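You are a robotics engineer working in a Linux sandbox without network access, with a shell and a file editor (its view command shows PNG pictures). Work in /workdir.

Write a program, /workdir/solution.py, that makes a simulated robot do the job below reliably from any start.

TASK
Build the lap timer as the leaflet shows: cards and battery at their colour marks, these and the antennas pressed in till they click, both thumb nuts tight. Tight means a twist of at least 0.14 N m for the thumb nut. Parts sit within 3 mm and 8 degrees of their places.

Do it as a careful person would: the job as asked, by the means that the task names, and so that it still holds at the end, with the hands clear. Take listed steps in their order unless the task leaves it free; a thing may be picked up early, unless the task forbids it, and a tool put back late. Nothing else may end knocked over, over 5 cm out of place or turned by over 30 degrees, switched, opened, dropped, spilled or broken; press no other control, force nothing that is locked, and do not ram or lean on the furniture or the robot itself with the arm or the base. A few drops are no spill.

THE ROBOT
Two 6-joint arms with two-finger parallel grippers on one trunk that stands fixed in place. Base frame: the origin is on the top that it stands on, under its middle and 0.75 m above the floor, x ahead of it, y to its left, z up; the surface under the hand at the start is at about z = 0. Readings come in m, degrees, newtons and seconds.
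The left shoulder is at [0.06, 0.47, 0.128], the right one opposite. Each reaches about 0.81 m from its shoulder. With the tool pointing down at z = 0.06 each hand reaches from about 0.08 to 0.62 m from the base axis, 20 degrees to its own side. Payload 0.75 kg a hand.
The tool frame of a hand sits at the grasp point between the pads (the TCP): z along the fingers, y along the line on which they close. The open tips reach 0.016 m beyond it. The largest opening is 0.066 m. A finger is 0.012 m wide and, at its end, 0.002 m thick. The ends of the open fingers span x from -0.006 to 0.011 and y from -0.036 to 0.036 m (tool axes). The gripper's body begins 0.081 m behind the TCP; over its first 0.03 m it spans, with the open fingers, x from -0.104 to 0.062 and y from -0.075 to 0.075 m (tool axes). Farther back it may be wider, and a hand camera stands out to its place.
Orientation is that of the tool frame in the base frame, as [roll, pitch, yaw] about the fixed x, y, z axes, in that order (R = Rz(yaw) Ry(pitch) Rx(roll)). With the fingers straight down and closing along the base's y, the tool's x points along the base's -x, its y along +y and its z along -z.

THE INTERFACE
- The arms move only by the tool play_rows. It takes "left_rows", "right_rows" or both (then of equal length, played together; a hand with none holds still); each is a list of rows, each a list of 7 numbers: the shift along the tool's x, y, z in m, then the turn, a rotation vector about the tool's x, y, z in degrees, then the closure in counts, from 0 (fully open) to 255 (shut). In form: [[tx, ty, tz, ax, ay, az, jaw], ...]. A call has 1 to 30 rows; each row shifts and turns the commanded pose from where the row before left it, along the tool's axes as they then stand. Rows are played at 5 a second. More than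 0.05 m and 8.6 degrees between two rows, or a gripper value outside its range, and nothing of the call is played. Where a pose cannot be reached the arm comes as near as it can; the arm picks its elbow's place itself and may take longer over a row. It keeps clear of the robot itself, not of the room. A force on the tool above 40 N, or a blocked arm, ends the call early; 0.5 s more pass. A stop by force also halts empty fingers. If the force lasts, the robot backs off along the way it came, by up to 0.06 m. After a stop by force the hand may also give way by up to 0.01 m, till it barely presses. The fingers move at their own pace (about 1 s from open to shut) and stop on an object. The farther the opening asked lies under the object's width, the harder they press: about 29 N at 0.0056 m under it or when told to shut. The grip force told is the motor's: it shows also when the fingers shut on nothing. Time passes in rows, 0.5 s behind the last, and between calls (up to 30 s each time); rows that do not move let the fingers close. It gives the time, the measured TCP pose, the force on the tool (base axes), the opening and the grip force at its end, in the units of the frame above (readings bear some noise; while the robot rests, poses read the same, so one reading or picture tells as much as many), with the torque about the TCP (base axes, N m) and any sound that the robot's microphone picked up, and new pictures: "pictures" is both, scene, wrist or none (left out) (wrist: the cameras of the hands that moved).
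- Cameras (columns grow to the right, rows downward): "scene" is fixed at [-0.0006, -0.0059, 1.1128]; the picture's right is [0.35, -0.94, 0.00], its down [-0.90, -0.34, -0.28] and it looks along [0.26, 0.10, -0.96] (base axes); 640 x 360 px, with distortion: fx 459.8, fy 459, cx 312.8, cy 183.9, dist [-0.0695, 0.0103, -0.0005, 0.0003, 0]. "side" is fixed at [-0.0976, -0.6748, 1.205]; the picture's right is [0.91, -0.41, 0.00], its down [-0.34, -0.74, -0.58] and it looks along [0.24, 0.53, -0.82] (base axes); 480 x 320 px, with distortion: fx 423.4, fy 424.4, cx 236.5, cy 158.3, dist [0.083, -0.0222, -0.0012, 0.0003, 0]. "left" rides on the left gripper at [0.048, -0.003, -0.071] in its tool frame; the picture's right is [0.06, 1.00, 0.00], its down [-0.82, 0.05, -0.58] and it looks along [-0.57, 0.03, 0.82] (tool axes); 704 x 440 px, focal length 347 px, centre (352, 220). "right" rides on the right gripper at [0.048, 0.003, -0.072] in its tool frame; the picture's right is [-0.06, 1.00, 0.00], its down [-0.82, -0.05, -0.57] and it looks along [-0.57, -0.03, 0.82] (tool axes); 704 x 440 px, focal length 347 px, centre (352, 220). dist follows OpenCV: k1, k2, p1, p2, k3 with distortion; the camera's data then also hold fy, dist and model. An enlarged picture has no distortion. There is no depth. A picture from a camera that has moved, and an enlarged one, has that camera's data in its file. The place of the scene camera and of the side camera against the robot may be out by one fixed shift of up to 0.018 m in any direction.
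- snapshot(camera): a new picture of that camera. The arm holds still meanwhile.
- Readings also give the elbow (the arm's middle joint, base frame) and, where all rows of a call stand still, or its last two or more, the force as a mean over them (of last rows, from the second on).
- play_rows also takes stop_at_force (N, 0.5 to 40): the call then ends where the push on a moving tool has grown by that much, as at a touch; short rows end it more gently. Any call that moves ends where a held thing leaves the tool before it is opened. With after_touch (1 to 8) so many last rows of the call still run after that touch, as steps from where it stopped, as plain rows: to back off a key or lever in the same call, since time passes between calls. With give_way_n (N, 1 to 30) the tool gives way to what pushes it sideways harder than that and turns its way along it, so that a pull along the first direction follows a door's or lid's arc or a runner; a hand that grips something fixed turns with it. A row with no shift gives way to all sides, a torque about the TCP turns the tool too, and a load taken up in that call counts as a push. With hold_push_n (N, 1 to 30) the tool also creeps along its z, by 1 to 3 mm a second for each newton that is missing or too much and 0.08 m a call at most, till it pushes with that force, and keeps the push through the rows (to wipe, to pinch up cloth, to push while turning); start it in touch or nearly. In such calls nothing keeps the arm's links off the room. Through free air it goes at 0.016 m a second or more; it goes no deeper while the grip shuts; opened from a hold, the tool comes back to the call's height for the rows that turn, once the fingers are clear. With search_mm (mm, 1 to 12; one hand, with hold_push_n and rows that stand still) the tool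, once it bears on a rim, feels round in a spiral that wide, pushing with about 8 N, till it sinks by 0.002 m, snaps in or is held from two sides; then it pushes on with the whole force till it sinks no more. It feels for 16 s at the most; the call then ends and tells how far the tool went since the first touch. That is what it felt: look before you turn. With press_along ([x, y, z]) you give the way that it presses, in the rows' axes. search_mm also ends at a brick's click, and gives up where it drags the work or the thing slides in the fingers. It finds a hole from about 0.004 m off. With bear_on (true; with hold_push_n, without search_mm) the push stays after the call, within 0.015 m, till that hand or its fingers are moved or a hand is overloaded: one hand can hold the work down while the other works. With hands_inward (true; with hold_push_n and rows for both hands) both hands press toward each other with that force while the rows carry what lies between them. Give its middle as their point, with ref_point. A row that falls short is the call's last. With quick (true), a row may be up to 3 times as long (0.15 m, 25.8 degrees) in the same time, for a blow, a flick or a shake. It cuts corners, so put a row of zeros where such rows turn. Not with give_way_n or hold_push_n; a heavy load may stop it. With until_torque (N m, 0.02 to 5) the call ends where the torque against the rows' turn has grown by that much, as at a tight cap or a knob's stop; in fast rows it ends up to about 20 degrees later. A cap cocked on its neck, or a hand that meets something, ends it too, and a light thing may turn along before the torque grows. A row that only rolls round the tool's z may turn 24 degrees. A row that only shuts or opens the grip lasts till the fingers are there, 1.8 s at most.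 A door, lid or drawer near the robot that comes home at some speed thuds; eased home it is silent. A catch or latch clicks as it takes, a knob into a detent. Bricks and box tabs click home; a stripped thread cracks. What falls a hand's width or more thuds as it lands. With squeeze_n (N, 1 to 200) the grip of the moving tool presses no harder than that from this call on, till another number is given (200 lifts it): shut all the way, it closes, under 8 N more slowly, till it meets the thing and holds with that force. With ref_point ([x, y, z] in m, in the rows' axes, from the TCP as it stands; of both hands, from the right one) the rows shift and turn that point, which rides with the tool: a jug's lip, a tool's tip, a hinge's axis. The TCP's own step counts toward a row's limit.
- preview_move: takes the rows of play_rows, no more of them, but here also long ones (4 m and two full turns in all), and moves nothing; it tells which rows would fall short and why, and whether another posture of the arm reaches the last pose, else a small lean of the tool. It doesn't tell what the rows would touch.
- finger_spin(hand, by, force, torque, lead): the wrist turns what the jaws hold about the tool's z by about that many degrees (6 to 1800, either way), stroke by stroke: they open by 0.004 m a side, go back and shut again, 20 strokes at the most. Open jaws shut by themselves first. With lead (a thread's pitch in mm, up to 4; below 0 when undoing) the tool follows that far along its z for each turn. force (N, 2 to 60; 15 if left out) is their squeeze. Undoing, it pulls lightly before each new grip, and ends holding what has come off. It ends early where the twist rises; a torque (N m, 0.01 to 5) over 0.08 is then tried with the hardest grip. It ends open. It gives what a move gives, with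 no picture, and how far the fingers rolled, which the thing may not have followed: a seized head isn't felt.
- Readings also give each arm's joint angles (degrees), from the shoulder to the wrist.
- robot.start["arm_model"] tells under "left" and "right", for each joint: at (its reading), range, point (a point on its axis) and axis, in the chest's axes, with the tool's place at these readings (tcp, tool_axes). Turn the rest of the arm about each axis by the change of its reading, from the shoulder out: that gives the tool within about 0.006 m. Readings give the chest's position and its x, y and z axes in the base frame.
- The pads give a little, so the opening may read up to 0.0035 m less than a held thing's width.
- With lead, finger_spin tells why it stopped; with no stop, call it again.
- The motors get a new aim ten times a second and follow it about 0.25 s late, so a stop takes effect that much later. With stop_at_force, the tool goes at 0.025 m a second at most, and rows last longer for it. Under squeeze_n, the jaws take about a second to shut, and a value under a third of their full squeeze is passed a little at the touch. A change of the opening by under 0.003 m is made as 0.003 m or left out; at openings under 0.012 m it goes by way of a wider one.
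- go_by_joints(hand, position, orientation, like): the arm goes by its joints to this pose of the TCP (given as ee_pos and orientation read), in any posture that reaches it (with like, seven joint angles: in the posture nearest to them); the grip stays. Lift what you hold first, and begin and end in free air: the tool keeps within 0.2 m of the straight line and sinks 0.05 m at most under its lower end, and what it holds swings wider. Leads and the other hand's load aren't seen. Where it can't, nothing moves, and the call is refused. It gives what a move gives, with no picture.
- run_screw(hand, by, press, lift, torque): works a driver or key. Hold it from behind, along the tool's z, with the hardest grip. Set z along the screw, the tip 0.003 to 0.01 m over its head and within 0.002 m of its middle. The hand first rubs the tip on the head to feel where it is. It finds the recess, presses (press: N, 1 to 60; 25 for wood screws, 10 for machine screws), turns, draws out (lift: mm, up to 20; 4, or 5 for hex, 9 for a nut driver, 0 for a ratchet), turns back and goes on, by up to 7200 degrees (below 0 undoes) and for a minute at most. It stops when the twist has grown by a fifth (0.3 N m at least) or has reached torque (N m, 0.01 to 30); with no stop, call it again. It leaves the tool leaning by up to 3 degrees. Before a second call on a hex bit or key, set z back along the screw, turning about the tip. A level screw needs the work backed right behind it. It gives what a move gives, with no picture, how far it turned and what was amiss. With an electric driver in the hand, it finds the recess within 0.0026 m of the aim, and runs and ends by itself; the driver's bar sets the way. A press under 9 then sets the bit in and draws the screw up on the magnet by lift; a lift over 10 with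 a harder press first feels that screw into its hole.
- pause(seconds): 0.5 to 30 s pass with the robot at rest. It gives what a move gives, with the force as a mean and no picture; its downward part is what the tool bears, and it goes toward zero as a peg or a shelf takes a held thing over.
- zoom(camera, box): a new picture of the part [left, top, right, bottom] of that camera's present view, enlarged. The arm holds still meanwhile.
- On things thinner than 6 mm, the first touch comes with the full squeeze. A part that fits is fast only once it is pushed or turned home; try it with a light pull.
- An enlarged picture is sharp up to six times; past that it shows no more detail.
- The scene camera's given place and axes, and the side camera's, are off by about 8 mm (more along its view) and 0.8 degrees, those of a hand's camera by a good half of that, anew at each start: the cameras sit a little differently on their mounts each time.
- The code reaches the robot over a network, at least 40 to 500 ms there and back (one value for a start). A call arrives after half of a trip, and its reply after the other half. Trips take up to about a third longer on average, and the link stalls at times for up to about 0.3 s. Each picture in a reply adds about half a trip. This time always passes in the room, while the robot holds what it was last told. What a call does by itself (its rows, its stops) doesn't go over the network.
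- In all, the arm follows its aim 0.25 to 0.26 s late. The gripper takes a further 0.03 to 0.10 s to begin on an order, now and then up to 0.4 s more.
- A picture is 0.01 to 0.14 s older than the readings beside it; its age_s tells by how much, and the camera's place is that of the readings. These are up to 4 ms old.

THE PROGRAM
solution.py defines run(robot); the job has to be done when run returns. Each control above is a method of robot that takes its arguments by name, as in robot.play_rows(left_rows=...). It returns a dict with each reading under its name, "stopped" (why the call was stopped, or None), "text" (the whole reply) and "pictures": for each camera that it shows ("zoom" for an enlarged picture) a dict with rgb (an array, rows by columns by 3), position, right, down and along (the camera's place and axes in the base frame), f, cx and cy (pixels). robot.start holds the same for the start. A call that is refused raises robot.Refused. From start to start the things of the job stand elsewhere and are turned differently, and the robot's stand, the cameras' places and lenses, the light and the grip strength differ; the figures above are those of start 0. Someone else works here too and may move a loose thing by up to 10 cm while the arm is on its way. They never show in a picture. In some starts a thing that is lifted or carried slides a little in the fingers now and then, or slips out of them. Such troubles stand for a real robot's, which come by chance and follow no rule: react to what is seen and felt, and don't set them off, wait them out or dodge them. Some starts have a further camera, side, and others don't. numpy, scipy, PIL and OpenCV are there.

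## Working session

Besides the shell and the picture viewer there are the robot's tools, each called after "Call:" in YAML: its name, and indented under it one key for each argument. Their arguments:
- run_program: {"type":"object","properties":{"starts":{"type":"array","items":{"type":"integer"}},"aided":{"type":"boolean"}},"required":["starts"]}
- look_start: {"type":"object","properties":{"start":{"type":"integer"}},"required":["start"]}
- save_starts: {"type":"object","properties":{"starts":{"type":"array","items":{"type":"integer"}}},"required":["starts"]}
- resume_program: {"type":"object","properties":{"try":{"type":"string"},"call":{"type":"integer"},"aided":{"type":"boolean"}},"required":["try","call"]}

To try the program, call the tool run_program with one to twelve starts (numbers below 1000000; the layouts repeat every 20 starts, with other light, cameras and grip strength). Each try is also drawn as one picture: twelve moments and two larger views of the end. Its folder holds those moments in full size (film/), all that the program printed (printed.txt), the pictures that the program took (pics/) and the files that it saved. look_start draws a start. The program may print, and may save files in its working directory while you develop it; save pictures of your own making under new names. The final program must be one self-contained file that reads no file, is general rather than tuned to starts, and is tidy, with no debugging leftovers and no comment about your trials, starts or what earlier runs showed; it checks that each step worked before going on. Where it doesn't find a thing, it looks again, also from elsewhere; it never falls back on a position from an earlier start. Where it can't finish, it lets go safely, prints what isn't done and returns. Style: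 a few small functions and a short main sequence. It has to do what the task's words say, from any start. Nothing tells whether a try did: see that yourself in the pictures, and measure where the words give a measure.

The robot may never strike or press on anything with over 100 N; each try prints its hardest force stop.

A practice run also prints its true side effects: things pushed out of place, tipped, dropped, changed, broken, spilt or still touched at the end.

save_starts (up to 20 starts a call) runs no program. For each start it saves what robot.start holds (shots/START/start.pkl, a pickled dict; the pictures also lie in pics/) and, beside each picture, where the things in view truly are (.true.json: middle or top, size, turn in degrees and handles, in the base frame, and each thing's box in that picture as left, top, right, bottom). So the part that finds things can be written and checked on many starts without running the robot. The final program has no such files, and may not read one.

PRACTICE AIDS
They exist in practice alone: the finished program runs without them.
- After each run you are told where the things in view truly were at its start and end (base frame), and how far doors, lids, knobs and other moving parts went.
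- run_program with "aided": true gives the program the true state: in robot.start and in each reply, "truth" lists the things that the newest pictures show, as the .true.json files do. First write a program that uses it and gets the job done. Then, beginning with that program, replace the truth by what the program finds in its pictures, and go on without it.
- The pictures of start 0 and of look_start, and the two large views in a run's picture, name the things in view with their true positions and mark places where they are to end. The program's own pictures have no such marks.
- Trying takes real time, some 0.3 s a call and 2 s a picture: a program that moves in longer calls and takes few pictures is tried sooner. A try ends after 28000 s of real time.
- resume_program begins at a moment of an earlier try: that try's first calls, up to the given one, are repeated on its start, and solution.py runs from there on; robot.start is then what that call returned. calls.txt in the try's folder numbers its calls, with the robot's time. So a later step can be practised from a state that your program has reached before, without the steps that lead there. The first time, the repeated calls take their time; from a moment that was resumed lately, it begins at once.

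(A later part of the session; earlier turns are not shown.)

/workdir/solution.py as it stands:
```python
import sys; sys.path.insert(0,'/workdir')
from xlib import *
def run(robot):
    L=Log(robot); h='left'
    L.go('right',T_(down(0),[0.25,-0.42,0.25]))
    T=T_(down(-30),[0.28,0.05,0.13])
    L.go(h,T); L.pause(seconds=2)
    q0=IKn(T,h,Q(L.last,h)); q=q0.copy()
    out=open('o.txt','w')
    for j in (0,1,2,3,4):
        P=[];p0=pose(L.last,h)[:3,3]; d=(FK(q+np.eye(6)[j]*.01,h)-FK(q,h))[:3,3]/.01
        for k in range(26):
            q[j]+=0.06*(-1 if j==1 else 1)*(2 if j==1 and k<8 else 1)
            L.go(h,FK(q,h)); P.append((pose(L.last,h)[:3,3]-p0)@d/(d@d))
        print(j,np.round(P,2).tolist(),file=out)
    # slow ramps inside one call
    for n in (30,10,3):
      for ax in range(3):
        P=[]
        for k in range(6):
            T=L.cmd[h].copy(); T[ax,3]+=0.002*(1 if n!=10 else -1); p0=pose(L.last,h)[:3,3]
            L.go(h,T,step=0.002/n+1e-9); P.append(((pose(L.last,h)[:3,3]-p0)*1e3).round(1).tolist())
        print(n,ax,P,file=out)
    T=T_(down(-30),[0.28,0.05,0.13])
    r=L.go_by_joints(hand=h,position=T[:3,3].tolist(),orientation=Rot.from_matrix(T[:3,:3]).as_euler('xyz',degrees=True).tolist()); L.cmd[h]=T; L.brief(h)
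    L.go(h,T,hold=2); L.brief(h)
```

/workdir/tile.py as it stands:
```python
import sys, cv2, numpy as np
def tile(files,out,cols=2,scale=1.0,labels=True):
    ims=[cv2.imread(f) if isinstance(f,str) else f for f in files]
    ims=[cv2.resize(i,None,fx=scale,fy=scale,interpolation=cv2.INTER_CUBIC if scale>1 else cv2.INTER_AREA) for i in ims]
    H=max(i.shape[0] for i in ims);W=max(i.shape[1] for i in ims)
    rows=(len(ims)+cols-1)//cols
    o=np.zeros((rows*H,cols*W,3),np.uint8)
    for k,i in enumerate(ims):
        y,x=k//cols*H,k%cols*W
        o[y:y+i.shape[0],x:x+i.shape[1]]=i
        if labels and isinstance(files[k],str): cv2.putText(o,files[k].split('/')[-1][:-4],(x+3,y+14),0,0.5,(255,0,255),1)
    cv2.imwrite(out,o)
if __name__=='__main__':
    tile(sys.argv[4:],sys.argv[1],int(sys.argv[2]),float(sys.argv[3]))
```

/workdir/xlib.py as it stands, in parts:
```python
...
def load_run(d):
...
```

```bash
cd /workdir && cat src/2_shapes.py src/3_vision.py dbg.py build.py xlib.py
```

```text
# ---------------------------------------------------------------- shapes (given in mm)

class Solid:
    """A convex body. With a colour, its outline is looked for in pictures."""

    def __init__(self, corners, colour=None):
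        hull = ConvexHull(np.asarray(corners, float) * MM)
        self.corners, self.colour = hull.points[hull.vertices], colour
        self.planes = np.unique(hull.equations.round(6), axis=0)

    def hides(self, eye, points, margin):
        """Whether the way from the eye to each point leads through this body."""
        rate = (points - eye) @ self.planes[:, :3].T
        crossing = (margin - self.planes[:, :3] @ eye - self.planes[:, 3]) / np.where(rate == 0, 1e-12, rate)
        return np.where(rate < 0, crossing, 0).max(1) < np.where(rate >= 0, crossing, 1).min(1)


class Outline:
    """Points on a flat border, the way out of the colour at each, and the way the face looks."""

    def __init__(self, points, outward, colour, facing=UP):
        self.points, self.outward = np.array(points, float) * MM, np.array(outward, float)
        self.colour, self.facing = colour, facing

    def placed(self, T):
        R = T[:3, :3]
        return Outline(apply(T, self.points) / MM, self.outward @ R.T, self.colour, R @ self.facing)

    def inverted(self):
        return Outline(self.points / MM, -self.outward, self.colour, self.facing)


def patch(x, y, z, length, width, colour, step=2.0):
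    sides = [(1, 0, length, width), (-1, 0, length, width), (0, 1, width, length), (0, -1, width, length)]
    marks = [([x + i * a / 2 - j * t, y + j * a / 2 + i * t, z], [i, j, 0]) for i, j, a, b in sides
             for t in np.linspace(step / 2 - b / 2, b / 2 - step / 2, max(2, int(b / step)))]
    return Outline(*zip(*marks), colour)


def disc(x, y, z, diameter, colour):
    outward = turn("z", np.arange(16) * np.pi / 8)[:, :3, 0]
    return Outline(outward * diameter / 2 + [x, y, z], outward, colour)


def block(xs, ys, zs, colour=None, rounding=0.0):
    low, high = np.array([xs, ys, zs], float).T
    signs = np.array(list(itertools.product((-1, 1), repeat=3)))[:, None]
    bulges = unit(np.array(list(itertools.product((0, 1), repeat=3)))[1:])
    return Solid(((low + high) / 2 + signs * ((high - low) / 2 + rounding * (bulges - 1))).reshape(-1, 3), colour)


def lathe(x, y, profile, colour=None):
    """A round body from (diameter, height) pairs."""
    ring = turn("z", np.arange(24) * np.pi / 12)[:, :3, 0]
    return Solid(np.vstack([ring * d / 2 + [x, y, z] for d, z in profile]), colour)


def finger_edges(opening):
    """The straight borders of both fingers as the hand's camera sees them, in tool axes."""
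    edges = []
    for side in (1, -1):
        for a, b, outward, count in (((8.3, 0, 16), (-1.6, -0.1, 16), (0, -side, 0), 6),
                                     ((-1.6, -0.1, 16), (-18.4, 4.6, -30), (0, -side, 0), 30),
                                     ((8.5, 2.2, 15), (13.9, 14.2, -12), (1, 0, 0), 20)):
            a, b = (np.array([x, side * (y + opening / 2 / MM), z]) for x, y, z in (a, b))
            across = unit(np.cross(b - a, [48, 0, -71] - a))
            across *= np.sign(across @ outward)
            facing = unit(np.cross(b - a, across))
            facing *= np.sign(facing @ ([48, 0, -71] - a))
            edges.append(Outline(np.linspace(a, b, count + 2)[1:-1], [across] * count, "dark", facing))
    return edges


FINGER = [Solid([(x, y * side, z) for x, y, z in corners]) for side in (1, -1) for corners in (
    [(8.4, 0, 16), (-1.6, 0, 16), (8.4, 2, 16), (-1.6, 2, 16), (-31, 8, -64), (24, 8, -64), (-31, 37, -64),
     (24, 37, -64)],)]


def finger_bodies(opening):
    return [(shift(y=side * opening / 2), body) for side, body in zip((1, -1), FINGER)]
# ---------------------------------------------------------------- vision

HUES = {"red": (3, 12), "orange": (24, 11), "yellow": (52, 12), "blue": (220, 22), "purple": (278, 25),
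        "brass": (39, 14), "green": (125, 40)}


def likeness(rgb, colour):
    """How well each pixel fits a named colour, from 0 to 1."""
    hsv = cv2.cvtColor(np.ascontiguousarray(rgb, np.float32), cv2.COLOR_RGB2HSV)
    hue, saturation, value = np.moveaxis(hsv, -1, 0)
    if colour == "dark":
        return ramp(value, 0.55, 0.4) * ramp(saturation * value, 0.16, 0.1)
    if colour == "pale":
        return ramp(value, 0.4, 0.55) * ramp(saturation, 0.3, 0.2)
    middle, width = HUES[colour]
    off = abs((hue - middle + 180) % 360 - 180)
    return ramp(off, width + 6, width - 2) * ramp(saturation, 0.22, 0.38) * ramp(value, 0.15, 0.3)


class View:
    """One picture. Poses of things are given in the camera's axes."""

    def __init__(self, picture):
        self.image = picture["rgb"].astype(np.float32) / 255
        self.focal, self.centre = picture["f"], np.array([picture["cx"], picture["cy"]]) - 0.5
        axes = np.array([picture["right"], picture["down"], picture["along"]]).T
        self.told_pose = frame(Rotation.from_matrix(axes).as_matrix(), picture["position"])
        self.blockers, self.maps = [], {}

    def pixels(self, T, points):
        seen = apply(T, points)
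        return seen[..., :2] / np.maximum(seen[..., 2:], 1e-3) * self.focal + self.centre

    def colour_map(self, colour):
        if colour not in self.maps:
            self.maps[colour] = likeness(cv2.GaussianBlur(self.image, (0, 0), 0.8), colour)
        return self.maps[colour]

    def border(self, part, T):
        """Points on a part's border as seen from here, and the outward way at each in the picture."""
        if isinstance(part, Solid):
            uv = self.pixels(T, part.corners)
            ring = cv2.convexHull(uv.astype(np.float32), returnPoints=False)[:, 0]
            ring = np.r_[ring, ring[0]]
            steps = np.diff(uv[ring], axis=0)
            way = np.r_[0, np.cumsum(norm(steps, axis=1))]
            at = np.linspace(1e-6, way[-1], int(np.clip(way[-1] / 3, 12, 120)), endpoint=False)
            points = np.stack([np.interp(at, way, c) for c in part.corners[ring].T], 1)
            along, outward = steps[np.searchsorted(way, at) - 1], self.pixels(T, points) - uv.mean(0)
        else:
            visible = unit(inv(T)[:3, 3] - part.points) @ part.facing > 0.2
            points, way_out = part.points[visible], part.outward[visible] * 1e-4
            uv = self.pixels(T, points)
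            along = self.pixels(T, points + np.cross(part.facing, way_out)) - uv
            outward = self.pixels(T, points + way_out) - uv
        across = unit(along[:, ::-1] * [1, -1])
        return points, across * np.sign((across * outward).sum(1))[:, None]

    def samples(self, shape, T):
        """The border points of a shape that are in plain view, their outward ways and their colours."""
        parts = [k for k, part in enumerate(shape) if part.colour]
        borders = [self.border(shape[k], T) for k in parts]
        points, across = (np.vstack(a) for a in zip(*borders))
        owner = np.repeat(parts, [len(b[0]) for b in borders])
        uv, eye = self.pixels(T, points), inv(T)[:3, 3]
        free = (uv > 3).all(1) & (uv < np.array(self.image.shape[1::-1]) - 4).all(1) & (apply(T, points)[:, 2] > 0.02)
        for k, part in enumerate(shape):
            if isinstance(part, Solid):
                free &= (owner == k) | ~part.hides(eye, points, -0.2 * MM)
        for place, body in self.blockers:
            free &= ~body.hides(inv(place)[:3, 3], apply(inv(place) @ T, points), 0.7 * MM)
        return points[free], across[free], np.array([part.colour or "" for part in shape])[owner[free]]

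    def edges(self, uv, across, colours, reach):
        """For each point, how far out the picture's edge of that colour lies, and how sure that is."""
        t = np.arange(-reach - 4, reach + 4.01, 0.5)
        line, sideways = uv[:, None] + t[:, None] * across[:, None], (across[:, ::-1] * [1, -1])[:, None]
        profile = sum(cv2.remap(self.image, (line + s * sideways).astype(np.float32), None, cv2.INTER_LINEAR,
                                borderMode=cv2.BORDER_REPLICATE) for s in (-1, 0, 1)) / 3
        slope, light_slope = (norm(gaussian_filter1d(p, 1.4, axis=1, order=1), axis=2) for p in (profile, profile**2.6))
        score = (slope >= np.roll(slope, 1, 1)) & (slope > np.roll(slope, -1, 1)) & (abs(t) <= reach)
        score = score * slope / (slope + 0.03) * np.exp(-0.5 * (t / reach) ** 2)
        for colour in set(colours) - {"any"}:
            like = likeness(profile[colours == colour], colour)
            score[colours == colour] *= np.roll(like, 4, 1) * (1 - 0.85 * np.roll(like, -4, 1))
        rows, best = np.arange(len(uv)), score.argmax(1)
        near = (best[:, None] + np.arange(-2, 3)).clip(1, len(t) - 2)
        peak = near[rows, light_slope[rows[:, None], near].argmax(1)]
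        a, b, c = (light_slope[rows, peak + k] for k in (-1, 0, 1))
        fine = (0.25 * (a - c) / np.minimum(a - 2 * b + c, -1e-9)).clip(-0.4, 0.4)
        return t[peak] + fine, ramp(score[rows, best], 0.1, 0.4)

    def slide(self, shape, T, span):
        """Moves a pose across the picture, by up to span pixels, to where the colours fit best."""
        points, across, colours = (a[::2] for a in self.samples(shape, T))
        if len(points) < 6:
            return T
        steps = np.arange(-span, span + 1.0, 3)
        moves, uv = np.stack(np.meshgrid(steps, steps), -1).reshape(-1, 1, 2), self.pixels(T, points)
        score = np.zeros(len(moves))
        for colour, side in itertools.product(set(colours) - {"any"}, (1, -1)):
            probes = (moves + (uv - 3 * side * across)[colours == colour]).astype(np.float32)
            blurred = cv2.GaussianBlur(self.colour_map(colour), (0, 0), 2)
            score += side * cv2.remap(blurred, probes, None, cv2.INTER_LINEAR).sum(1)
        move = moves[(score * (1 - 0.2 * (moves[:, 0] ** 2).sum(1) / span**2)).argmax(), 0]
        return shift(*move * apply(T, points)[:, 2].mean() / self.focal) @ T

    def fit(self, shape, guess, doubt, start=None, reaches=(12, 8, 5, 3, 2, 2)):
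        """Lays a shape's borders on the picture's edges; doubt is the covariance of the guess."""
        T, prior = guess if start is None else start, inv(doubt)
        for reach in reaches:
            points, across, colours = self.samples(shape, T)
            if len(points) < 8:
                return Fit(T, doubt, 0, 0)
            uv = self.pixels(T, points)
            offset, sure = self.edges(uv, across, colours, reach)
            goal = uv + offset[:, None] * across
            for scale in np.array([1, 0.5, 0.25, 0.25]) * reach:
                miss, seen = ((goal - self.pixels(T, points)) * across).sum(1), apply(T, points)
                pull = self.focal / seen[:, 2:] * np.c_[across, -(across * seen[:, :2]).sum(1) / seen[:, 2]] @ T[:3, :3]
                J = np.c_[pull, np.cross(points, pull)]
                weight = sure / (1 + (miss / max(scale, 0.7)) ** 2) ** 2 / max(1.5, scale) ** 2
                H = J.T @ (weight[:, None] * J) + prior
                T = T @ from_vec(np.linalg.solve(H, J.T @ (weight * miss) - prior @ to_vec(inv(guess) @ T)))
        hits = int(((sure > 0.3) & (abs(miss) < 1.3)).sum())
        return Fit(T, inv(H), hits, hits / len(points))


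class Fit:
    """A fitted pose, its covariance, and the number and share of border points that met an edge."""

    def __init__(self, pose, doubt, hits, share):
        self.pose, self.doubt, self.hits, self.share = pose, doubt, hits, share
import cv2, numpy as np, pickle, glob, json
from core import *
from xlib import load_run, thing
from tile import tile
np.set_printoptions(precision=3,suppress=True,linewidth=170)
def show(v,items,s=1,crop=None,gamma=1):
    im=cv2.resize((v.image[:,:,::-1]**gamma*255).astype(np.uint8),None,fx=s,fy=s,interpolation=cv2.INTER_CUBIC); U=[]
    for shape,T in items:
        X,n,c=v.samples(shape,T)
        if not len(X): continue
        uv=v.pixels(T,X); off,w=v.edges(uv,n,c,2); U.append(uv)
        for u,g in zip(uv,(abs(off)<1.3)&(w>.3)):
            cv2.circle(im,tuple(((u+.5)*s*16-8).astype(int)),14,(255,0,255) if g else (255,255,0),-1,cv2.LINE_AA,4)
    if crop and U:
        U=np.vstack(U); c=((U.min(0)+U.max(0))/2*s); im=cv2.getRectSubPix(im,crop,tuple(map(float,c)))
    return im
def rpose(e,h): return frame(Rotation.from_euler('xyz',e[h+'_orientation'],degrees=True).as_matrix(),e[h+'_ee_pos'])
def mmdeg(T): return (to_vec(T)/np.r_[[MM]*3,[DEG]*3]).round(1)
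import glob,sys
def source(): return '\n\n'.join(open(f).read().strip('\n')+'\n' for f in sorted(glob.glob('/workdir/src/*.py')))
if __name__=='__main__':
    open('/workdir/core.py','w').write(source())
    if 'final' in sys.argv: open('/workdir/solution.py','w').write(source())
import numpy as np, pickle, os
from scipy.spatial.transform import Rotation as Rot
np.set_printoptions(precision=4,suppress=True,linewidth=160)
def T_(R=None,p=None):
    T=np.eye(4)
    if R is not None: T[:3,:3]=R
    if p is not None: T[:3,3]=p
    return T
def rot(ax,deg): return Rot.from_euler(ax,deg,degrees=True).as_matrix()
def pose(r,h):
    return T_(rot('xyz',r[h+'_orientation']),r[h+'_ee_pos'])
def rows_to(A,B,jaw,step=0.03,ang=8):
    R0=A[:3,:3];d=B[:3,3]-A[:3,3]
    rv=Rot.from_matrix(R0.T@B[:3,:3]).as_rotvec()
    n=int(max(1,np.ceil(np.linalg.norm(d)/step),np.ceil(np.degrees(np.linalg.norm(rv))/ang)))
    rows=[];R=R0
    for i in range(n):
        rows.append([*(R.T@d/n),*np.degrees(rv/n),jaw]); R=R@Rot.from_rotvec(rv/n).as_matrix()
    return [[float(x) for x in r] for r in rows]
def down(yaw,tilt=0): return rot('z',yaw)@rot('y',-tilt)@rot('xyz',[180,0,180])
class Log:
    def __init__(s,robot):
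        s.robot=robot; s.log=[]; s.start=robot.start; s.last=robot.start
        s.cmd={h:pose(robot.start,h) for h in('left','right')}; s.jaw={'left':0,'right':0}; s.add('start',{},robot.start)
    def add(s,name,kw,r):
        d={k:v for k,v in r.items() if k!='pictures'}
        d['pictures']={c:{k:v for k,v in p.items() if k!='rgb'} for c,p in r.get('pictures',{}).items()}
        d['call']=name; d['kw']=kw; d['n']=len(s.log); d['cmd']={h:T.copy() for h,T in getattr(s,'cmd',{}).items()}
        s.log.append(d); pickle.dump(s.log,open('log.pkl','wb'))
        if 'left_ee_pos' in r: s.last=r
    def __getattr__(s,name):
        def f(**kw):
            r=getattr(s.robot,name)(**kw); s.add(name,kw,r); return r
        return f
    def go(s,h,T,jaw=None,step=0.03,ang=8,hold=0,**kw):
        if jaw is not None: s.jaw[h]=jaw
        rows=rows_to(s.cmd[h],T,s.jaw[h],step,ang)+[[0,0,0,0,0,0,s.jaw[h]]]*hold
        s.cmd[h]=T.copy()
        while len(rows)>30:
            s.play_rows(**{h+'_rows':rows[:30]}); rows=rows[30:]
        r=s.play_rows(**{h+'_rows':rows},**kw)
        if r['stopped']: print('STOPPED',r['stopped'])
        return r
    def brief(s,h,tag=''):
        r=s.last; M=pose(r,h); E=np.linalg.inv(s.cmd[h])@M
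        print(f"{len(s.log)-1:3d} t{r['time']:.1f} {tag} {h[0]} pos",M[:3,3],'err mm',((M[:3,3]-s.cmd[h][:3,3])*1e3).round(1),'rot',np.degrees(Rot.from_matrix(M[:3,:3]@s.cmd[h][:3,:3].T).as_rotvec()).round(1),'F',r[h+'_contact_force'],'T',r[h+'_torque'],'w',r[h+'_gripper_width'],r[h+'_grip_force'],r.get('stopped') or '',[l for l in r['text'].split('\n') if not l.startswith(('time','left','right','chest'))])
def thing(r,name):
    return [t for t in r['truth'] if t['name']==name]

def load_run(d):
    import glob, json, cv2
    d=glob.glob(f'/workdir/runs/{d}*')[0]
    log=pickle.load(open(d+'/log.pkl','rb'))
    files=sorted(glob.glob(d+'/pics/*.png'))
    used=set()
    metas={f:json.load(open(f[:-4]+'.json')) for f in files}
    for e in log:
        for c,p in e['pictures'].items():
            for f in files:
                m=metas[f]
                if f not in used and f.endswith(f'_{c}.png') and np.allclose(m['position'],p['position']) and m['age_s']==p['age_s'] and m['f']==p['f']:
                    p['file']=f; used.add(f); p['rgb']=cv2.imread(f)[:,:,::-1].copy(); break
    return log
def camT(p): 
    R=np.array([p['right'],p['down'],p['along']]).T
    U,_,V=np.linalg.svd(R)
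    return T_(U@V,p['position'])
def proj(p,T,X):
    Y=(np.asarray(X,float)-T[:3,3])@T[:3,:3]
    return Y[...,:2]/Y[...,2:]*p['f']+[p['cx'],p['cy']]
def tr(T,X): return np.asarray(X,float)@T[:3,:3].T+T[:3,3]
inv=np.linalg.inv
def vec2T(v): return T_(Rot.from_rotvec(v[3:]).as_matrix(),v[:3])
def T2vec(T): return np.r_[T[:3,3],Rot.from_matrix(T[:3,:3]).as_rotvec()]
def FK(q,h):
    """q: 6 joint angles in degrees (without the fixed third)"""
    s=-1 if h=='left' else 1
    T=T_(rot('z',s*q[0]),[0.06,-s*0.47,0.128])@T_(rot('y',q[1]))@T_(rot('y',q[2]-90),[0.06,0,0.3])@T_(rot('x',s*q[3]))@T_(rot('y',q[4]),[0.3,0,0])@T_(rot('x',s*q[5]))
    return T@T_(np.array([[0,0,1],[0,1,0],[-1,0,0.]]),[0.1997,0,0])
def Q(e,h): return np.delete(np.array(e[h+'_joint angles']),2)
def IKn(T,h,q):
    q=np.array(q,float)
    for _ in range(6):
        F=FK(q,h); e=T2vec(inv(F)@T)
        J=np.array([T2vec(inv(F)@FK(q+d*.01,h))/.01 for d in np.eye(6)]).T
        q+=np.linalg.solve(J,e)
    return q
```

View /workdir/start0/pics/000_scene.png

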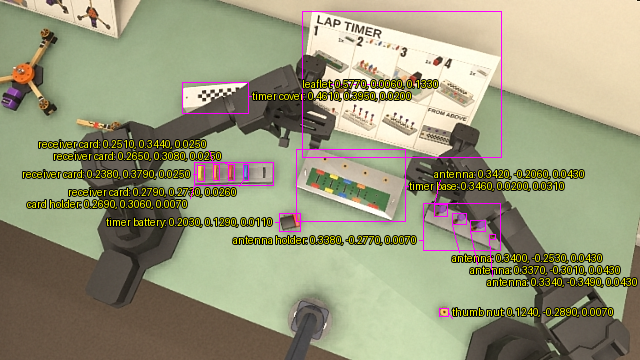

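```bash
cd /workdir && cat xfit.py | sed -n 1,200p; cat a9.py; python3 -c "
from dbg import *
L=load_run('004')
for e in L:
    print(e['n'],e['call'],{c:p.get('file','').split('/')[-1] for c,p in e['pictures'].items()})
"
```

```text
from xlib import *
import cv2
from scipy.spatial import ConvexHull
from scipy.ndimage import gaussian_filter1d
MM=1e-3
GAMMA=float(os.environ.get('GAMMA',2.2))
def ramp(x,lo,hi): return np.clip((x-lo)/(hi-lo),0,1)
HUES={'red':(3,13),'orange':(24,12),'yellow':(52,12),'blue':(220,22),'purple':(278,25),'brass':(38,14),'green':(125,40)}
def likeness(rgb,name):
    hsv=cv2.cvtColor(np.ascontiguousarray(rgb,np.float32).reshape(1,-1,3),cv2.COLOR_RGB2HSV).reshape(rgb.shape)
    h,s,v=hsv[...,0],hsv[...,1],hsv[...,2]
    if name=='any': return np.ones_like(h)
    if name=='dark': return ramp(v,0.55,0.4)*ramp(s*v,0.16,0.1)
    if name=='pale': return ramp(v,0.4,0.55)*ramp(s,0.3,0.2)
    mid,w=HUES[name]
    return ramp(abs((h-mid+180)%360-180),w+6,w-2)*ramp(s,0.22,0.38)*ramp(v,0.15,0.3)
def rect(x,y,z,w,h,colour,step=2.0,gap=0.8):
    X=[];N=[]
    for (nx,ny,a,b) in((1,0,w,h),(-1,0,w,h),(0,1,h,w),(0,-1,h,w)):
        for t in np.linspace(-b/2+gap,b/2-gap,max(2,int(b/step))):
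            X.append([x+nx*a/2-ny*t,y+ny*a/2+nx*t,z]);N.append([nx,ny,0])
    return dict(X=np.array(X)*MM,N=np.array(N,float),up=np.array([0,0,1.]),colour=colour)
def ring(x,y,z,d,colour,n=16):
    a=np.arange(n)*2*np.pi/n; N=np.c_[np.cos(a),np.sin(a),0*a]
    return dict(X=(N*d/2+[x,y,z])*MM,N=N,up=np.array([0,0,1.]),colour=colour)
def solid(V,colour):
    V=np.asarray(V,float)*MM; H=ConvexHull(V)
    return dict(V=V[H.vertices],planes=np.unique(H.equations.round(6),axis=0),colour=colour)
def box(lo,hi,r=0.):
    lo,hi=np.array(lo,float),np.array(hi,float)
    C=np.array([[x,y,z] for x in(-1,1) for y in(-1,1) for z in(-1,1)])
    if not r: return (lo+hi)/2+C*(hi-lo)/2
    D=np.array([[1,0,0],[0,1,0],[0,0,1],[1,1,0],[1,0,1],[0,1,1],[1,1,1],[2,1,0],[1,2,0],[2,0,1],[1,0,2],[0,2,1],[0,1,2]],float); D/=np.linalg.norm(D,axis=1)[:,None]
    return ((lo+hi)/2+C[:,None]*((hi-lo)/2-r+r*D)).reshape(-1,3)
def lathe(x,y,profile,n=32):
    a=np.arange(n)*2*np.pi/n
    return np.vstack([np.c_[x+r*np.cos(a),y+r*np.sin(a),np.full(n,z)] for r,z in profile])
def hidden(eye,X,planes,grow):
    d=(X-eye)@planes[:,:3].T; e=planes[:,:3]@eye+planes[:,3]-grow
    t=-e/np.where(abs(d)<1e-12,1e-12,d)
    t0=np.where(d<0,t,0).max(1); t1=np.where(d>=0,t,1).min(1)
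    return t0<t1
def pix(p,Y): return Y[...,:2]/np.maximum(Y[...,2:],1e-3)*p['f']+[p['cx']-.5,p['cy']-.5]
def samples(p,model,T,blockers=()):
    """T: object in camera"""
    eye=inv(T)[:3,3]; out=[]
    for k,f in enumerate(model):
        if f['colour'] is None: continue
        if 'V' in f:
            Y=tr(T,f['V'])
            if Y[:,2].min()<0.005: continue
            uv=pix(p,Y); h=cv2.convexHull(uv.astype(np.float32),returnPoints=False)[:,0]; h=np.r_[h,h[0]]
            seg=np.diff(uv[h],axis=0); s=np.r_[0,np.cumsum(np.linalg.norm(seg,axis=1))]
            t=np.linspace(0,s[-1],int(np.clip(s[-1]/4,12,120)),endpoint=False)+1e-6
            i=np.searchsorted(s,t)-1; a=((t-s[i])/(s[i+1]-s[i]))[:,None]
            X=f['V'][h[i]]*(1-a)+f['V'][h[i+1]]*a
            n=seg[i][:,::-1]*[1,-1]
            n*=np.sign(((pix(p,tr(T,X))-uv.mean(0))*n).sum(1))[:,None]
        else:
            X=f['X']; ray=eye-X
            ok=ray@f['up']>0.2*np.linalg.norm(ray,axis=1); X=X[ok]; N=f['N'][ok]
            if not len(X): continue
            u0=pix(p,tr(T,X)); n=(pix(p,tr(T,X+1e-4*np.cross(f['up'],N)))-u0)[:,::-1]*[1,-1]
            n*=np.sign(((pix(p,tr(T,X+1e-4*N))-u0)*n).sum(1))[:,None]
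        n/=np.linalg.norm(n,axis=1)[:,None]+1e-12
        Y=tr(T,X); uv=pix(p,Y); H,W=p['rgb'].shape[:2]
        ok=(uv>3).all(1)&(uv<[W-4,H-4]).all(1)&(Y[:,2]>0.01)
        for j,g in enumerate(model):
            if j!=k and 'V' in g: ok&=~hidden(eye,X,g['planes'],-0.0002)
        for Tb,planes in blockers:
            ok&=~hidden(inv(Tb)[:3,3],tr(inv(Tb),Y),planes,0.001)
        out.append((X[ok],n[ok],np.full(ok.sum(),k)))
    return [np.concatenate(a) for a in zip(*out)]
def find_edges(p,model,uv,n,k,reach):
    if 'img' not in p: p['img']=p['rgb'].astype(np.float32)/255
    t=np.arange(-reach-4,reach+4.01,0.5)
    prof=0
    for s in(-1,0,1):
        g=(uv[:,None]+t[:,None]*n[:,None]+s*(n[:,::-1]*[1,-1])[:,None]).astype(np.float32)
        prof=prof+cv2.remap(p['img'],g[...,0],g[...,1],cv2.INTER_LINEAR,borderMode=cv2.BORDER_REPLICATE)/3
    grad=np.linalg.norm(gaussian_filter1d(prof,1.4,axis=1,order=1),axis=2)*2
    like=np.zeros(grad.shape)
    cols=np.array([f['colour'] or '' for f in model])[k]
    for c in set(cols): 
        m=cols==c; l=likeness(prof[m],c)
        like[m]=1 if c=='any' else np.roll(l,4,1)*(1-0.85*np.roll(l,-4,1))
    peak=(grad>=np.roll(grad,1,1))&(grad>np.roll(grad,-1,1))&(abs(t)<=reach)
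    score=peak*like*grad/(grad+0.06)*np.exp(-0.5*(t/reach)**2)
    i=score.argmax(1).clip(1,len(t)-2); r=np.arange(len(i))
    lin=np.linalg.norm(gaussian_filter1d(prof**GAMMA,1.4,axis=1,order=1),axis=2)
    j=(i[:,None]+np.arange(-2,3)).clip(1,len(t)-2); j=j[r,lin[r[:,None],j].argmax(1)]
    a,b,c=lin[r,j-1],lin[r,j],lin[r,j+1]
    off=t[j]+(0.25*(a-c)/np.minimum(a-2*b+c,-1e-9)).clip(-.4,.4)
    return off.clip(-reach,reach),ramp(score[r,i],0.1,0.4)
def skew_rows(p,T,X,n):
    Y=tr(T,X); g=p['f']/Y[:,2:]*np.c_[n,-(n*Y[:,:2]).sum(1)/Y[:,2]]@T[:3,:3]
    return np.c_[g,np.cross(X,g)]
def fit(p,model,T0,sig,reaches=(16,10,6,3,2),blockers=()):
    T=T0.copy(); P=np.diag(1/np.asarray(sig,float)**2)
    for reach in reaches:
        got=samples(p,model,T,blockers)
        if not got or len(got[0])<6: return T,dict(n=0,good=0,rms=9,ok=np.zeros(0,bool),X=np.zeros((0,3)))
        X,n,k=got; uv=pix(p,tr(T,X))
        off,w=find_edges(p,model,uv,n,k,reach); goal=uv+off[:,None]*n
        for scale in(reach,reach/2,reach/4,reach/4):
            e=((goal-pix(p,tr(T,X)))*n).sum(1); J=skew_rows(p,T,X,n)
            W=w/(1+(e/scale)**2)**2/max(1,scale)**2
            H=J.T@(W[:,None]*J)+P
            T=T@vec2T(np.linalg.solve(H,J.T@(W*e)-P@T2vec(inv(T0)@T)))
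    e=((goal-pix(p,tr(T,X)))*n).sum(1); good=(w>0.3)&(abs(e)<1)
    return T,dict(n=len(e),good=good.mean(),rms=np.sqrt((e[good]**2).mean()) if good.any() else 9,H=H,X=X,k=k,e=e,w=w,nrm=n,goal=goal,ok=good)
def draw(p,info,T,s=2):
    im=cv2.resize(p['rgb'][:,:,::-1],None,fx=s,fy=s,interpolation=cv2.INTER_CUBIC)
    for u,g in zip(pix(p,tr(T,info['X'])),info['ok']):
        cv2.circle(im,tuple(((u+.5)*s*16-8).astype(int)),16,(255,0,255) if g else (255,255,0),-1,cv2.LINE_AA,4)
    return im
def base_model(z=13.3):
    m=[]
    for x,c in zip((-80,-44,-8,28),('red','yellow','blue','orange')):
        m+=[rect(x,-18+s*18.8,z,20,8.4,c) for s in(1,-1)]+[rect(x,-18,z,3.4,23,'dark')]
    m+=[rect(72,-38,z,26,7.6,'red'),ring(72,-8.5,z,3.8,'dark'),ring(72,-27.5,z,5.6,'dark'),rect(0,-18,z-0.4,208,48,'green',step=5,gap=3)]
    for x in(-81,-27,27,81): m+=[ring(x,38,12,14.4,'brass'),ring(x,38,12.2,5.8,'dark')]
    return m
def like_map(p,c):
    if 'img' not in p: p['img']=p['rgb'].astype(np.float32)/255
    if c not in p: p[c]=cv2.GaussianBlur(likeness(cv2.GaussianBlur(p['img'],(0,0),1),c),(0,0),2)
    return p[c]
def slide(p,model,T,span,blockers=()):
    got=samples(p,model,T,blockers)
    if not got or len(got[0])<6: return T
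    X,n,k=got; uv=pix(p,tr(T,X)); g=np.arange(-span,span+1,3.); S=np.stack(np.meshgrid(g,g),-1).reshape(-1,1,2)
    cols=np.array([f['colour'] or '' for f in model])[k]; score=0
    for c in set(cols)-{'any'}:
        m=np.flatnonzero(cols==c)[::2]
        for s in(1,-1):
            a=(S+uv[m]-s*3*n[m]).astype(np.float32)
            score=score+s*cv2.remap(like_map(p,c),a[...,0],a[...,1],cv2.INTER_LINEAR).sum(1)
    d=S[(score*(1-0.2*(S[:,0]**2).sum(1)/span**2)).argmax(),0]
    return T_(p=[*d*tr(T,X)[:,2].mean()/p['f'],0])@T
def wire(a,b,out,colour,n=14):
    a,b=np.array(a,float),np.array(b,float); t=(b-a)/np.linalg.norm(b-a)
    eye=np.array([48,0,-71.])-(a+b)/2; up=eye-t*(eye@t); up/=np.linalg.norm(up)
    N=np.cross(t,up); N*=np.sign(N@out)
    return dict(X=np.linspace(a,b,n+2)[1:-1]*MM,N=np.tile(N,(n,1)),up=up,colour=colour)
from dbg import *
import time
ims=[]
for i in range(20):
    s=pickle.load(open(f'shots/{i}/start.pkl','rb'))
    for h in('left','right'):
        v=View(s['pictures'][h]); X=inv(rpose(s,h))@v.told_pose; sh=finger_edges(s[h+'_gripper_width'])
        best=None;t=time.time()
        for dz in(-0.012,0,0.012):
            T=v.slide(sh,shift(z=dz)@inv(X),45)
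            f=v.fit(sh,inv(X),spread(8,1),T,(20,12,8,5,3,2,2))
            if best is None or f.hits>best.hits: best=f
        print(i,h,best.hits,round(best.share,2),mmdeg(inv(X)@inv(best.pose)),(np.sqrt(np.diag(best.doubt))/np.r_[[MM]*3,[DEG]*3]).round(2),round(time.time()-t,2))
        sho=np.array([0.06,0.47*(1 if h=='left' else -1),0.128]); q=joints_for(sho,rpose(s,h))
        assert abs(q/DEG-np.delete(s[h+'_joint angles'],2)).max()<0.4,(q/DEG,s[h+'_joint angles']); assert abs(links(sho,q)[2]-rpose(s,h)).max()<1e-9
        if i<1: v.blockers=[]; ims.append(show(v,[(sh,best.pose)]))
0 start {'scene': '000_scene.png', 'right': '000_right.png', 'left': '000_left.png', 'side': '000_side.png'}
1 play_rows {}
2 play_rows {'scene': '002_scene.png'}
3 zoom {'zoom': '003_zoom.png'}
4 play_rows {'left': '004_left.png'}
5 play_rows {'left': '005_left.png'}
6 play_rows {'left': '007_left.png'}
7 play_rows {'left': '008_left.png'}
8 play_rows {'left': '009_left.png'}
9 play_rows {'left': '011_left.png'}
10 play_rows {'left': '012_left.png'}
11 play_rows {'left': '013_left.png'}
12 play_rows {'left': '015_left.png'}
13 play_rows {'left': '016_left.png'}
14 play_rows {'left': '018_left.png'}
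15 play_rows {'left': '019_left.png'}
16 play_rows {'left': '020_left.png'}
17 play_rows {'left': '022_left.png'}
18 play_rows {'left': '023_left.png'}
19 play_rows {'left': '025_left.png'}
20 play_rows {'left': '026_left.png'}
21 play_rows {'left': '028_left.png'}
22 play_rows {'left': '029_left.png'}
23 play_rows {'left': '030_left.png'}
24 play_rows {'left': '032_left.png'}
25 play_rows {'left': '033_left.png'}
26 play_rows {'left': '035_left.png'}
27 play_rows {'left': '036_left.png'}
28 play_rows {'left': '038_left.png'}
29 play_rows {'left': '039_left.png'}
30 play_rows {'left': '040_left.png'}
31 play_rows {'left': '042_left.png'}
32 play_rows {'left': '043_left.png'}
33 play_rows {'left': '045_left.png'}
34 play_rows {'left': '046_left.png'}
35 play_rows {'left': '047_left.png'}
36 play_rows {'left': '049_left.png'}
37 play_rows {'right': '050_right.png'}
38 play_rows {'right': '052_right.png'}
39 play_rows {'right': '053_right.png'}
40 play_rows {'right': '054_right.png'}
41 play_rows {'right': '056_right.png'}
42 play_rows {'right': '057_right.png'}
43 play_rows {'right': '058_right.png'}
44 play_rows {'right': '060_right.png'}
45 play_rows {'right': '061_right.png'}
46 play_rows {'right': '062_right.png'}
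47 play_rows {'right': '064_right.png'}
```

```bash
cd /workdir && python3 -c "
import json,glob
for s in range(20):
    t={}
    for f in glob.glob(f'shots/{s}/pics/*.true.json'):
        d=json.load(open(f))
        d=d if isinstance(d,list) else d.get('things',d)
        for x in d: t[(x['name'],tuple(x.get('centre',x.get('middle',[0]))))]=x
    print(s, '; '.join(f\"{k[0].split()[-1] if 'holder' not in k[0] else k[0][0]+'hold'} {k[1][0]:.3f},{k[1][1]:.3f} y{x.get('yaw')}\" for k,x in sorted(t.items()) if k[0] in ('timer base','timer cover','timer battery','card holder','antenna holder','thumb nut','leaflet')))
"; cat shots/0/pics/000_scene.true.json | head -50
```

```text
0 ahold 0.338,-0.277 y-93.0; chold 0.269,0.306 y-69.0; leaflet 0.577,0.006 y-86.0; nut 0.124,-0.289 y78.0; nut 0.401,-0.190 y154.0; base 0.346,0.020 y-90.0; battery 0.203,0.129 y-56.0; cover 0.461,0.395 y115.0
1 ahold 0.397,-0.337 y-79.0; chold 0.230,0.194 y-96.0; leaflet 0.610,0.002 y-87.0; nut 0.212,-0.239 y-21.0; nut 0.223,-0.143 y5.0; base 0.346,-0.080 y-90.0; battery 0.219,-0.051 y-99.0; cover 0.351,0.191 y-81.0
2 ahold 0.410,-0.273 y-76.0; chold 0.328,0.232 y-85.0; leaflet 0.587,-0.068 y-94.0; nut 0.239,-0.239 y128.0; nut 0.316,-0.358 y-115.0; base 0.287,-0.029 y-36.0; battery 0.213,0.152 y75.0; cover 0.482,0.320 y-119.0
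3 ahold 0.354,-0.219 y-109.0; chold 0.259,0.302 y-90.0; leaflet 0.547,0.031 y-96.0; nut 0.124,-0.131 y-134.0; nut 0.265,-0.119 y42.0; base 0.227,0.052 y-23.0; battery 0.192,0.219 y57.0; cover 0.365,0.319 y-96.0
4 ahold 0.411,-0.338 y-95.0; chold 0.312,0.164 y-93.0; leaflet 0.579,-0.159 y-93.0; nut 0.237,-0.366 y162.0; nut 0.272,-0.312 y-16.0; base 0.312,-0.144 y177.0; battery 0.284,0.028 y126.0; cover 0.554,0.164 y16.0
5 ahold 0.355,-0.248 y-99.0; chold 0.235,0.196 y-98.0; leaflet 0.528,-0.055 y-93.0; nut 0.108,-0.193 y-7.0; nut 0.197,-0.139 y-5.0; base 0.256,-0.035 y178.0; battery 0.039,0.131 y-3.0; cover 0.349,0.295 y92.0
6 ahold 0.355,-0.279 y-77.0; chold 0.263,0.267 y-86.0; leaflet 0.553,-0.005 y-85.0; nut 0.105,-0.110 y123.0; nut 0.172,-0.203 y-8.0; base 0.290,-0.059 y-175.0; battery 0.262,0.086 y157.0; cover 0.373,0.212 y-83.0
7 ahold 0.338,-0.356 y-88.0; chold 0.286,0.204 y-90.0; leaflet 0.519,-0.123 y-95.0; nut 0.130,-0.264 y144.0; base 0.237,-0.027 y-16.0; battery 0.212,0.166 y-157.0; cover 0.507,0.246 y26.0
8 ahold 0.342,-0.223 y-77.0; chold 0.136,0.296 y-105.0; leaflet 0.556,0.074 y-90.0; nut 0.222,-0.131 y-144.0; nut 0.234,-0.179 y116.0; base 0.222,0.026 y21.0; battery 0.248,0.195 y-11.0; cover 0.371,0.277 y110.0
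9 ahold 0.314,-0.397 y-76.0; leaflet 0.533,-0.189 y-100.0; nut 0.133,-0.148 y21.0; nut 0.155,-0.377 y-102.0; base 0.296,-0.130 y-90.0; battery 0.170,-0.014 y37.0; cover 0.054,0.194 y-70.0
10 ahold 0.265,-0.380 y-73.0; chold 0.185,0.159 y-90.0; leaflet 0.488,-0.171 y-93.0; nut 0.037,-0.318 y114.0; nut 0.228,-0.222 y-162.0; base 0.212,-0.084 y-161.0; battery 0.333,0.047 y-24.0; cover 0.427,0.236 y141.0
11 ahold 0.424,-0.241 y-90.0; chold 0.243,0.216 y-103.0; leaflet 0.617,-0.027 y-93.0; nut 0.305,-0.181 y105.0; nut 0.405,-0.394 y-43.0; base 0.329,-0.044 y7.0; battery 0.284,0.071 y-47.0; cover 0.398,0.247 y-109.0
12 ahold 0.332,-0.340 y-90.0; chold 0.271,0.172 y-99.0; leaflet 0.510,-0.041 y-80.0; nut 0.158,-0.391 y58.0; nut 0.246,-0.328 y-136.0; base 0.206,-0.163 y-176.0; battery 0.144,0.035 y85.0; cover 0.327,0.357 y-172.0
13 ahold 0.249,-0.204 y-87.0; chold 0.209,0.220 y-90.0; leaflet 0.499,-0.135 y-94.0; nut 0.054,-0.201 y-6.0; nut 0.163,-0.284 y98.0; base 0.201,0.006 y179.0; battery 0.266,0.169 y-91.0; cover 0.452,0.186 y9.0
14 ahold 0.332,-0.290 y-90.0; leaflet 0.478,-0.093 y-89.0; nut 0.241,-0.232 y-25.0; nut 0.278,-0.162 y-173.0; base 0.145,-0.150 y92.0; battery 0.272,0.056 y169.0; cover 0.427,0.329 y-79.0
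15 ahold 0.416,-0.287 y-96.0; chold 0.243,0.266 y-106.0; leaflet 0.614,-0.004 y-86.0; nut 0.178,-0.309 y84.0; nut 0.219,-0.190 y-69.0; base 0.304,-0.068 y-10.0; battery 0.341,0.075 y-150.0; cover 0.439,0.270 y83.0
16 ahold 0.344,-0.260 y-99.0; chold 0.285,0.187 y-62.0; leaflet 0.565,-0.146 y-91.0; nut 0.162,-0.335 y-12.0; nut 0.201,-0.272 y-55.0; base 0.286,-0.036 y155.0; battery 0.088,0.091 y-35.0; cover 0.488,0.277 y89.0
17 ahold 0.426,-0.245 y-111.0; chold 0.213,0.308 y-104.0; leaflet 0.592,0.105 y-88.0; nut 0.131,-0.169 y-97.0; nut 0.234,-0.165 y67.0; base 0.300,0.050 y-23.0; battery 0.194,0.233 y166.0; cover 0.361,0.334 y76.0
18 ahold 0.263,-0.348 y-96.0; nut 0.118,-0.261 y143.0; nut 0.231,-0.166 y-92.0; base 0.327,-0.066 y-94.0; battery 0.042,-0.080 y-105.0; cover 0.270,0.223 y102.0
19 ahold 0.380,-0.321 y-72.0; chold 0.267,0.176 y-99.0; leaflet 0.609,-0.221 y-93.0; nut 0.168,-0.401 y-121.0; nut 0.263,-0.282 y-57.0; base 0.321,-0.101 y-164.0; battery 0.152,-0.066 y113.0; cover 0.523,0.127 y-3.0
{"time_s": 0.0, "things": [{"name": "timer base", "centre": [0.346, 0.02, 0.031], "size": [0.256, 0.112, 0.062], "yaw": -90.0, "tilt": 0, "foot_top_z": [0.0, 0.063], "box": [296, 149, 405, 221]}, {"name": "timer cover", "centre": [0.461, 0.395, 0.02], "size": [0.244, 0.058, 0.039], "yaw": 115.0, "tilt": 0, "foot_top_z": [0.0, 0.039], "box": [182, 82, 248, 113]}, {"name": "receiver card", "centre": [0.265, 0.308, 0.025], "size": [0.034, 0.009, 0.037], "yaw": -159.0, "tilt": 0, "foot_top_z": [0.007, 0.044], "box": [228, 164, 234, 180]}, {"name": "receiver card", "centre": [0.238, 0.379, 0.025], "size": [0.034, 0.009, 0.037], "yaw": -159.0, "tilt": 1, "foot_top_z": [0.007, 0.044], "box": [197, 165, 204, 181]}, {"name": "receiver card", "centre": [0.279, 0.273, 0.026], "size": [0.034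, 0.009, 0.037], "yaw": -159.0, "tilt": 0, "foot_top_z": [0.007, 0.044], "box": [243, 164, 248, 180]}, {"name": "receiver card", "centre": [0.251, 0.344, 0.025], "size": [0.034, 0.009, 0.037], "yaw": -159.0, "tilt": 1, "foot_top_z": [0.007, 0.044], "box": [213, 164, 219, 180]}, {"name": "timer battery", "centre": [0.203, 0.129, 0.011], "size": [0.044, 0.022, 0.037], "yaw": -56.0, "tilt": 90, "foot_top_z": [0.0, 0.022], "box": [279, 213, 300, 231]}, {"name": "thumb nut", "centre": [0.401, -0.19, 0.007], "size": [0.02, 0.02, 0.013], "yaw": 154.0, "tilt": 0, "foot_top_z": [0.0, 0.013]}, {"name": "thumb nut", "centre": [0.124, -0.289, 0.007], "size": [0.02, 0.02, 0.013], "yaw": 78.0, "tilt": 0, "foot_top_z": [0.0, 0.013], "box": [439, 308, 448, 316]}, {"name": "antenna", "centre": [0.342, -0.206, 0.043], "size": [0.018, 0.018, 0.074], "yaw": 177.0, "tilt": 0, "foot_top_z": [0.006, 0.08], "box": [434, 204, 447, 216]}, {"name": "antenna", "centre": [0.34, -0.253, 0.043], "size": [0.018, 0.018, 0.074], "yaw": 177.0, "tilt": 0, "foot_top_z": [0.006, 0.08], "box": [452, 213, 466, 224]}, {"name": "antenna", "centre": [0.337, -0.301, 0.043], "size": [0.018, 0.018, 0.074], "yaw": 177.0, "tilt": 0, "foot_top_z": [0.006, 0.08], "box": [470, 220, 485, 231]}, {"name": "antenna", "centre": [0.334, -0.349, 0.043], "size": [0.018, 0.018, 0.074], "yaw": 177.0, "tilt": 0, "foot_top_z": [0.006, 0.08], "box": [489, 234, 495, 239]}, {"name": "antenna holder", "centre": [0.338, -0.277, 0.007], "size": [0.19, 0.05, 0.014], "yaw": -93.0, "tilt": 0, "foot_top_z": [0.0, 0.014], "box": [423, 203, 500, 250]}, {"name": "card holder", "centre": [0.269, 0.306, 0.007], "size": [0.2, 0.05, 0.014], "yaw": -69.0, "tilt": 0, "foot_top_z": [0.0, 0.014], "box": [194, 162, 273, 185]}, {"name": "leaflet", "centre":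 [0.577, 0.006, 0.133], "size": [0.42, 0.193, 0.265], "yaw": -86.0, "tilt": 0, "foot_top_z": [0.0, 0.265], "box": [302, 11, 501, 157]}]}
```

```bash
cd /workdir && P=$(ls -d runs/004*)/pics && python3 tile.py v/a.png 2 1 $P/004_left.png $P/012_left.png $P/028_left.png $P/032_left.png $P/038_left.png $P/042_left.png && python3 tile.py v/b.png 2 1 $P/043_left.png $P/046_left.png $P/052_right.png $P/053_right.png $P/054_right.png $P/056_right.png
```

```text
(no output)
```

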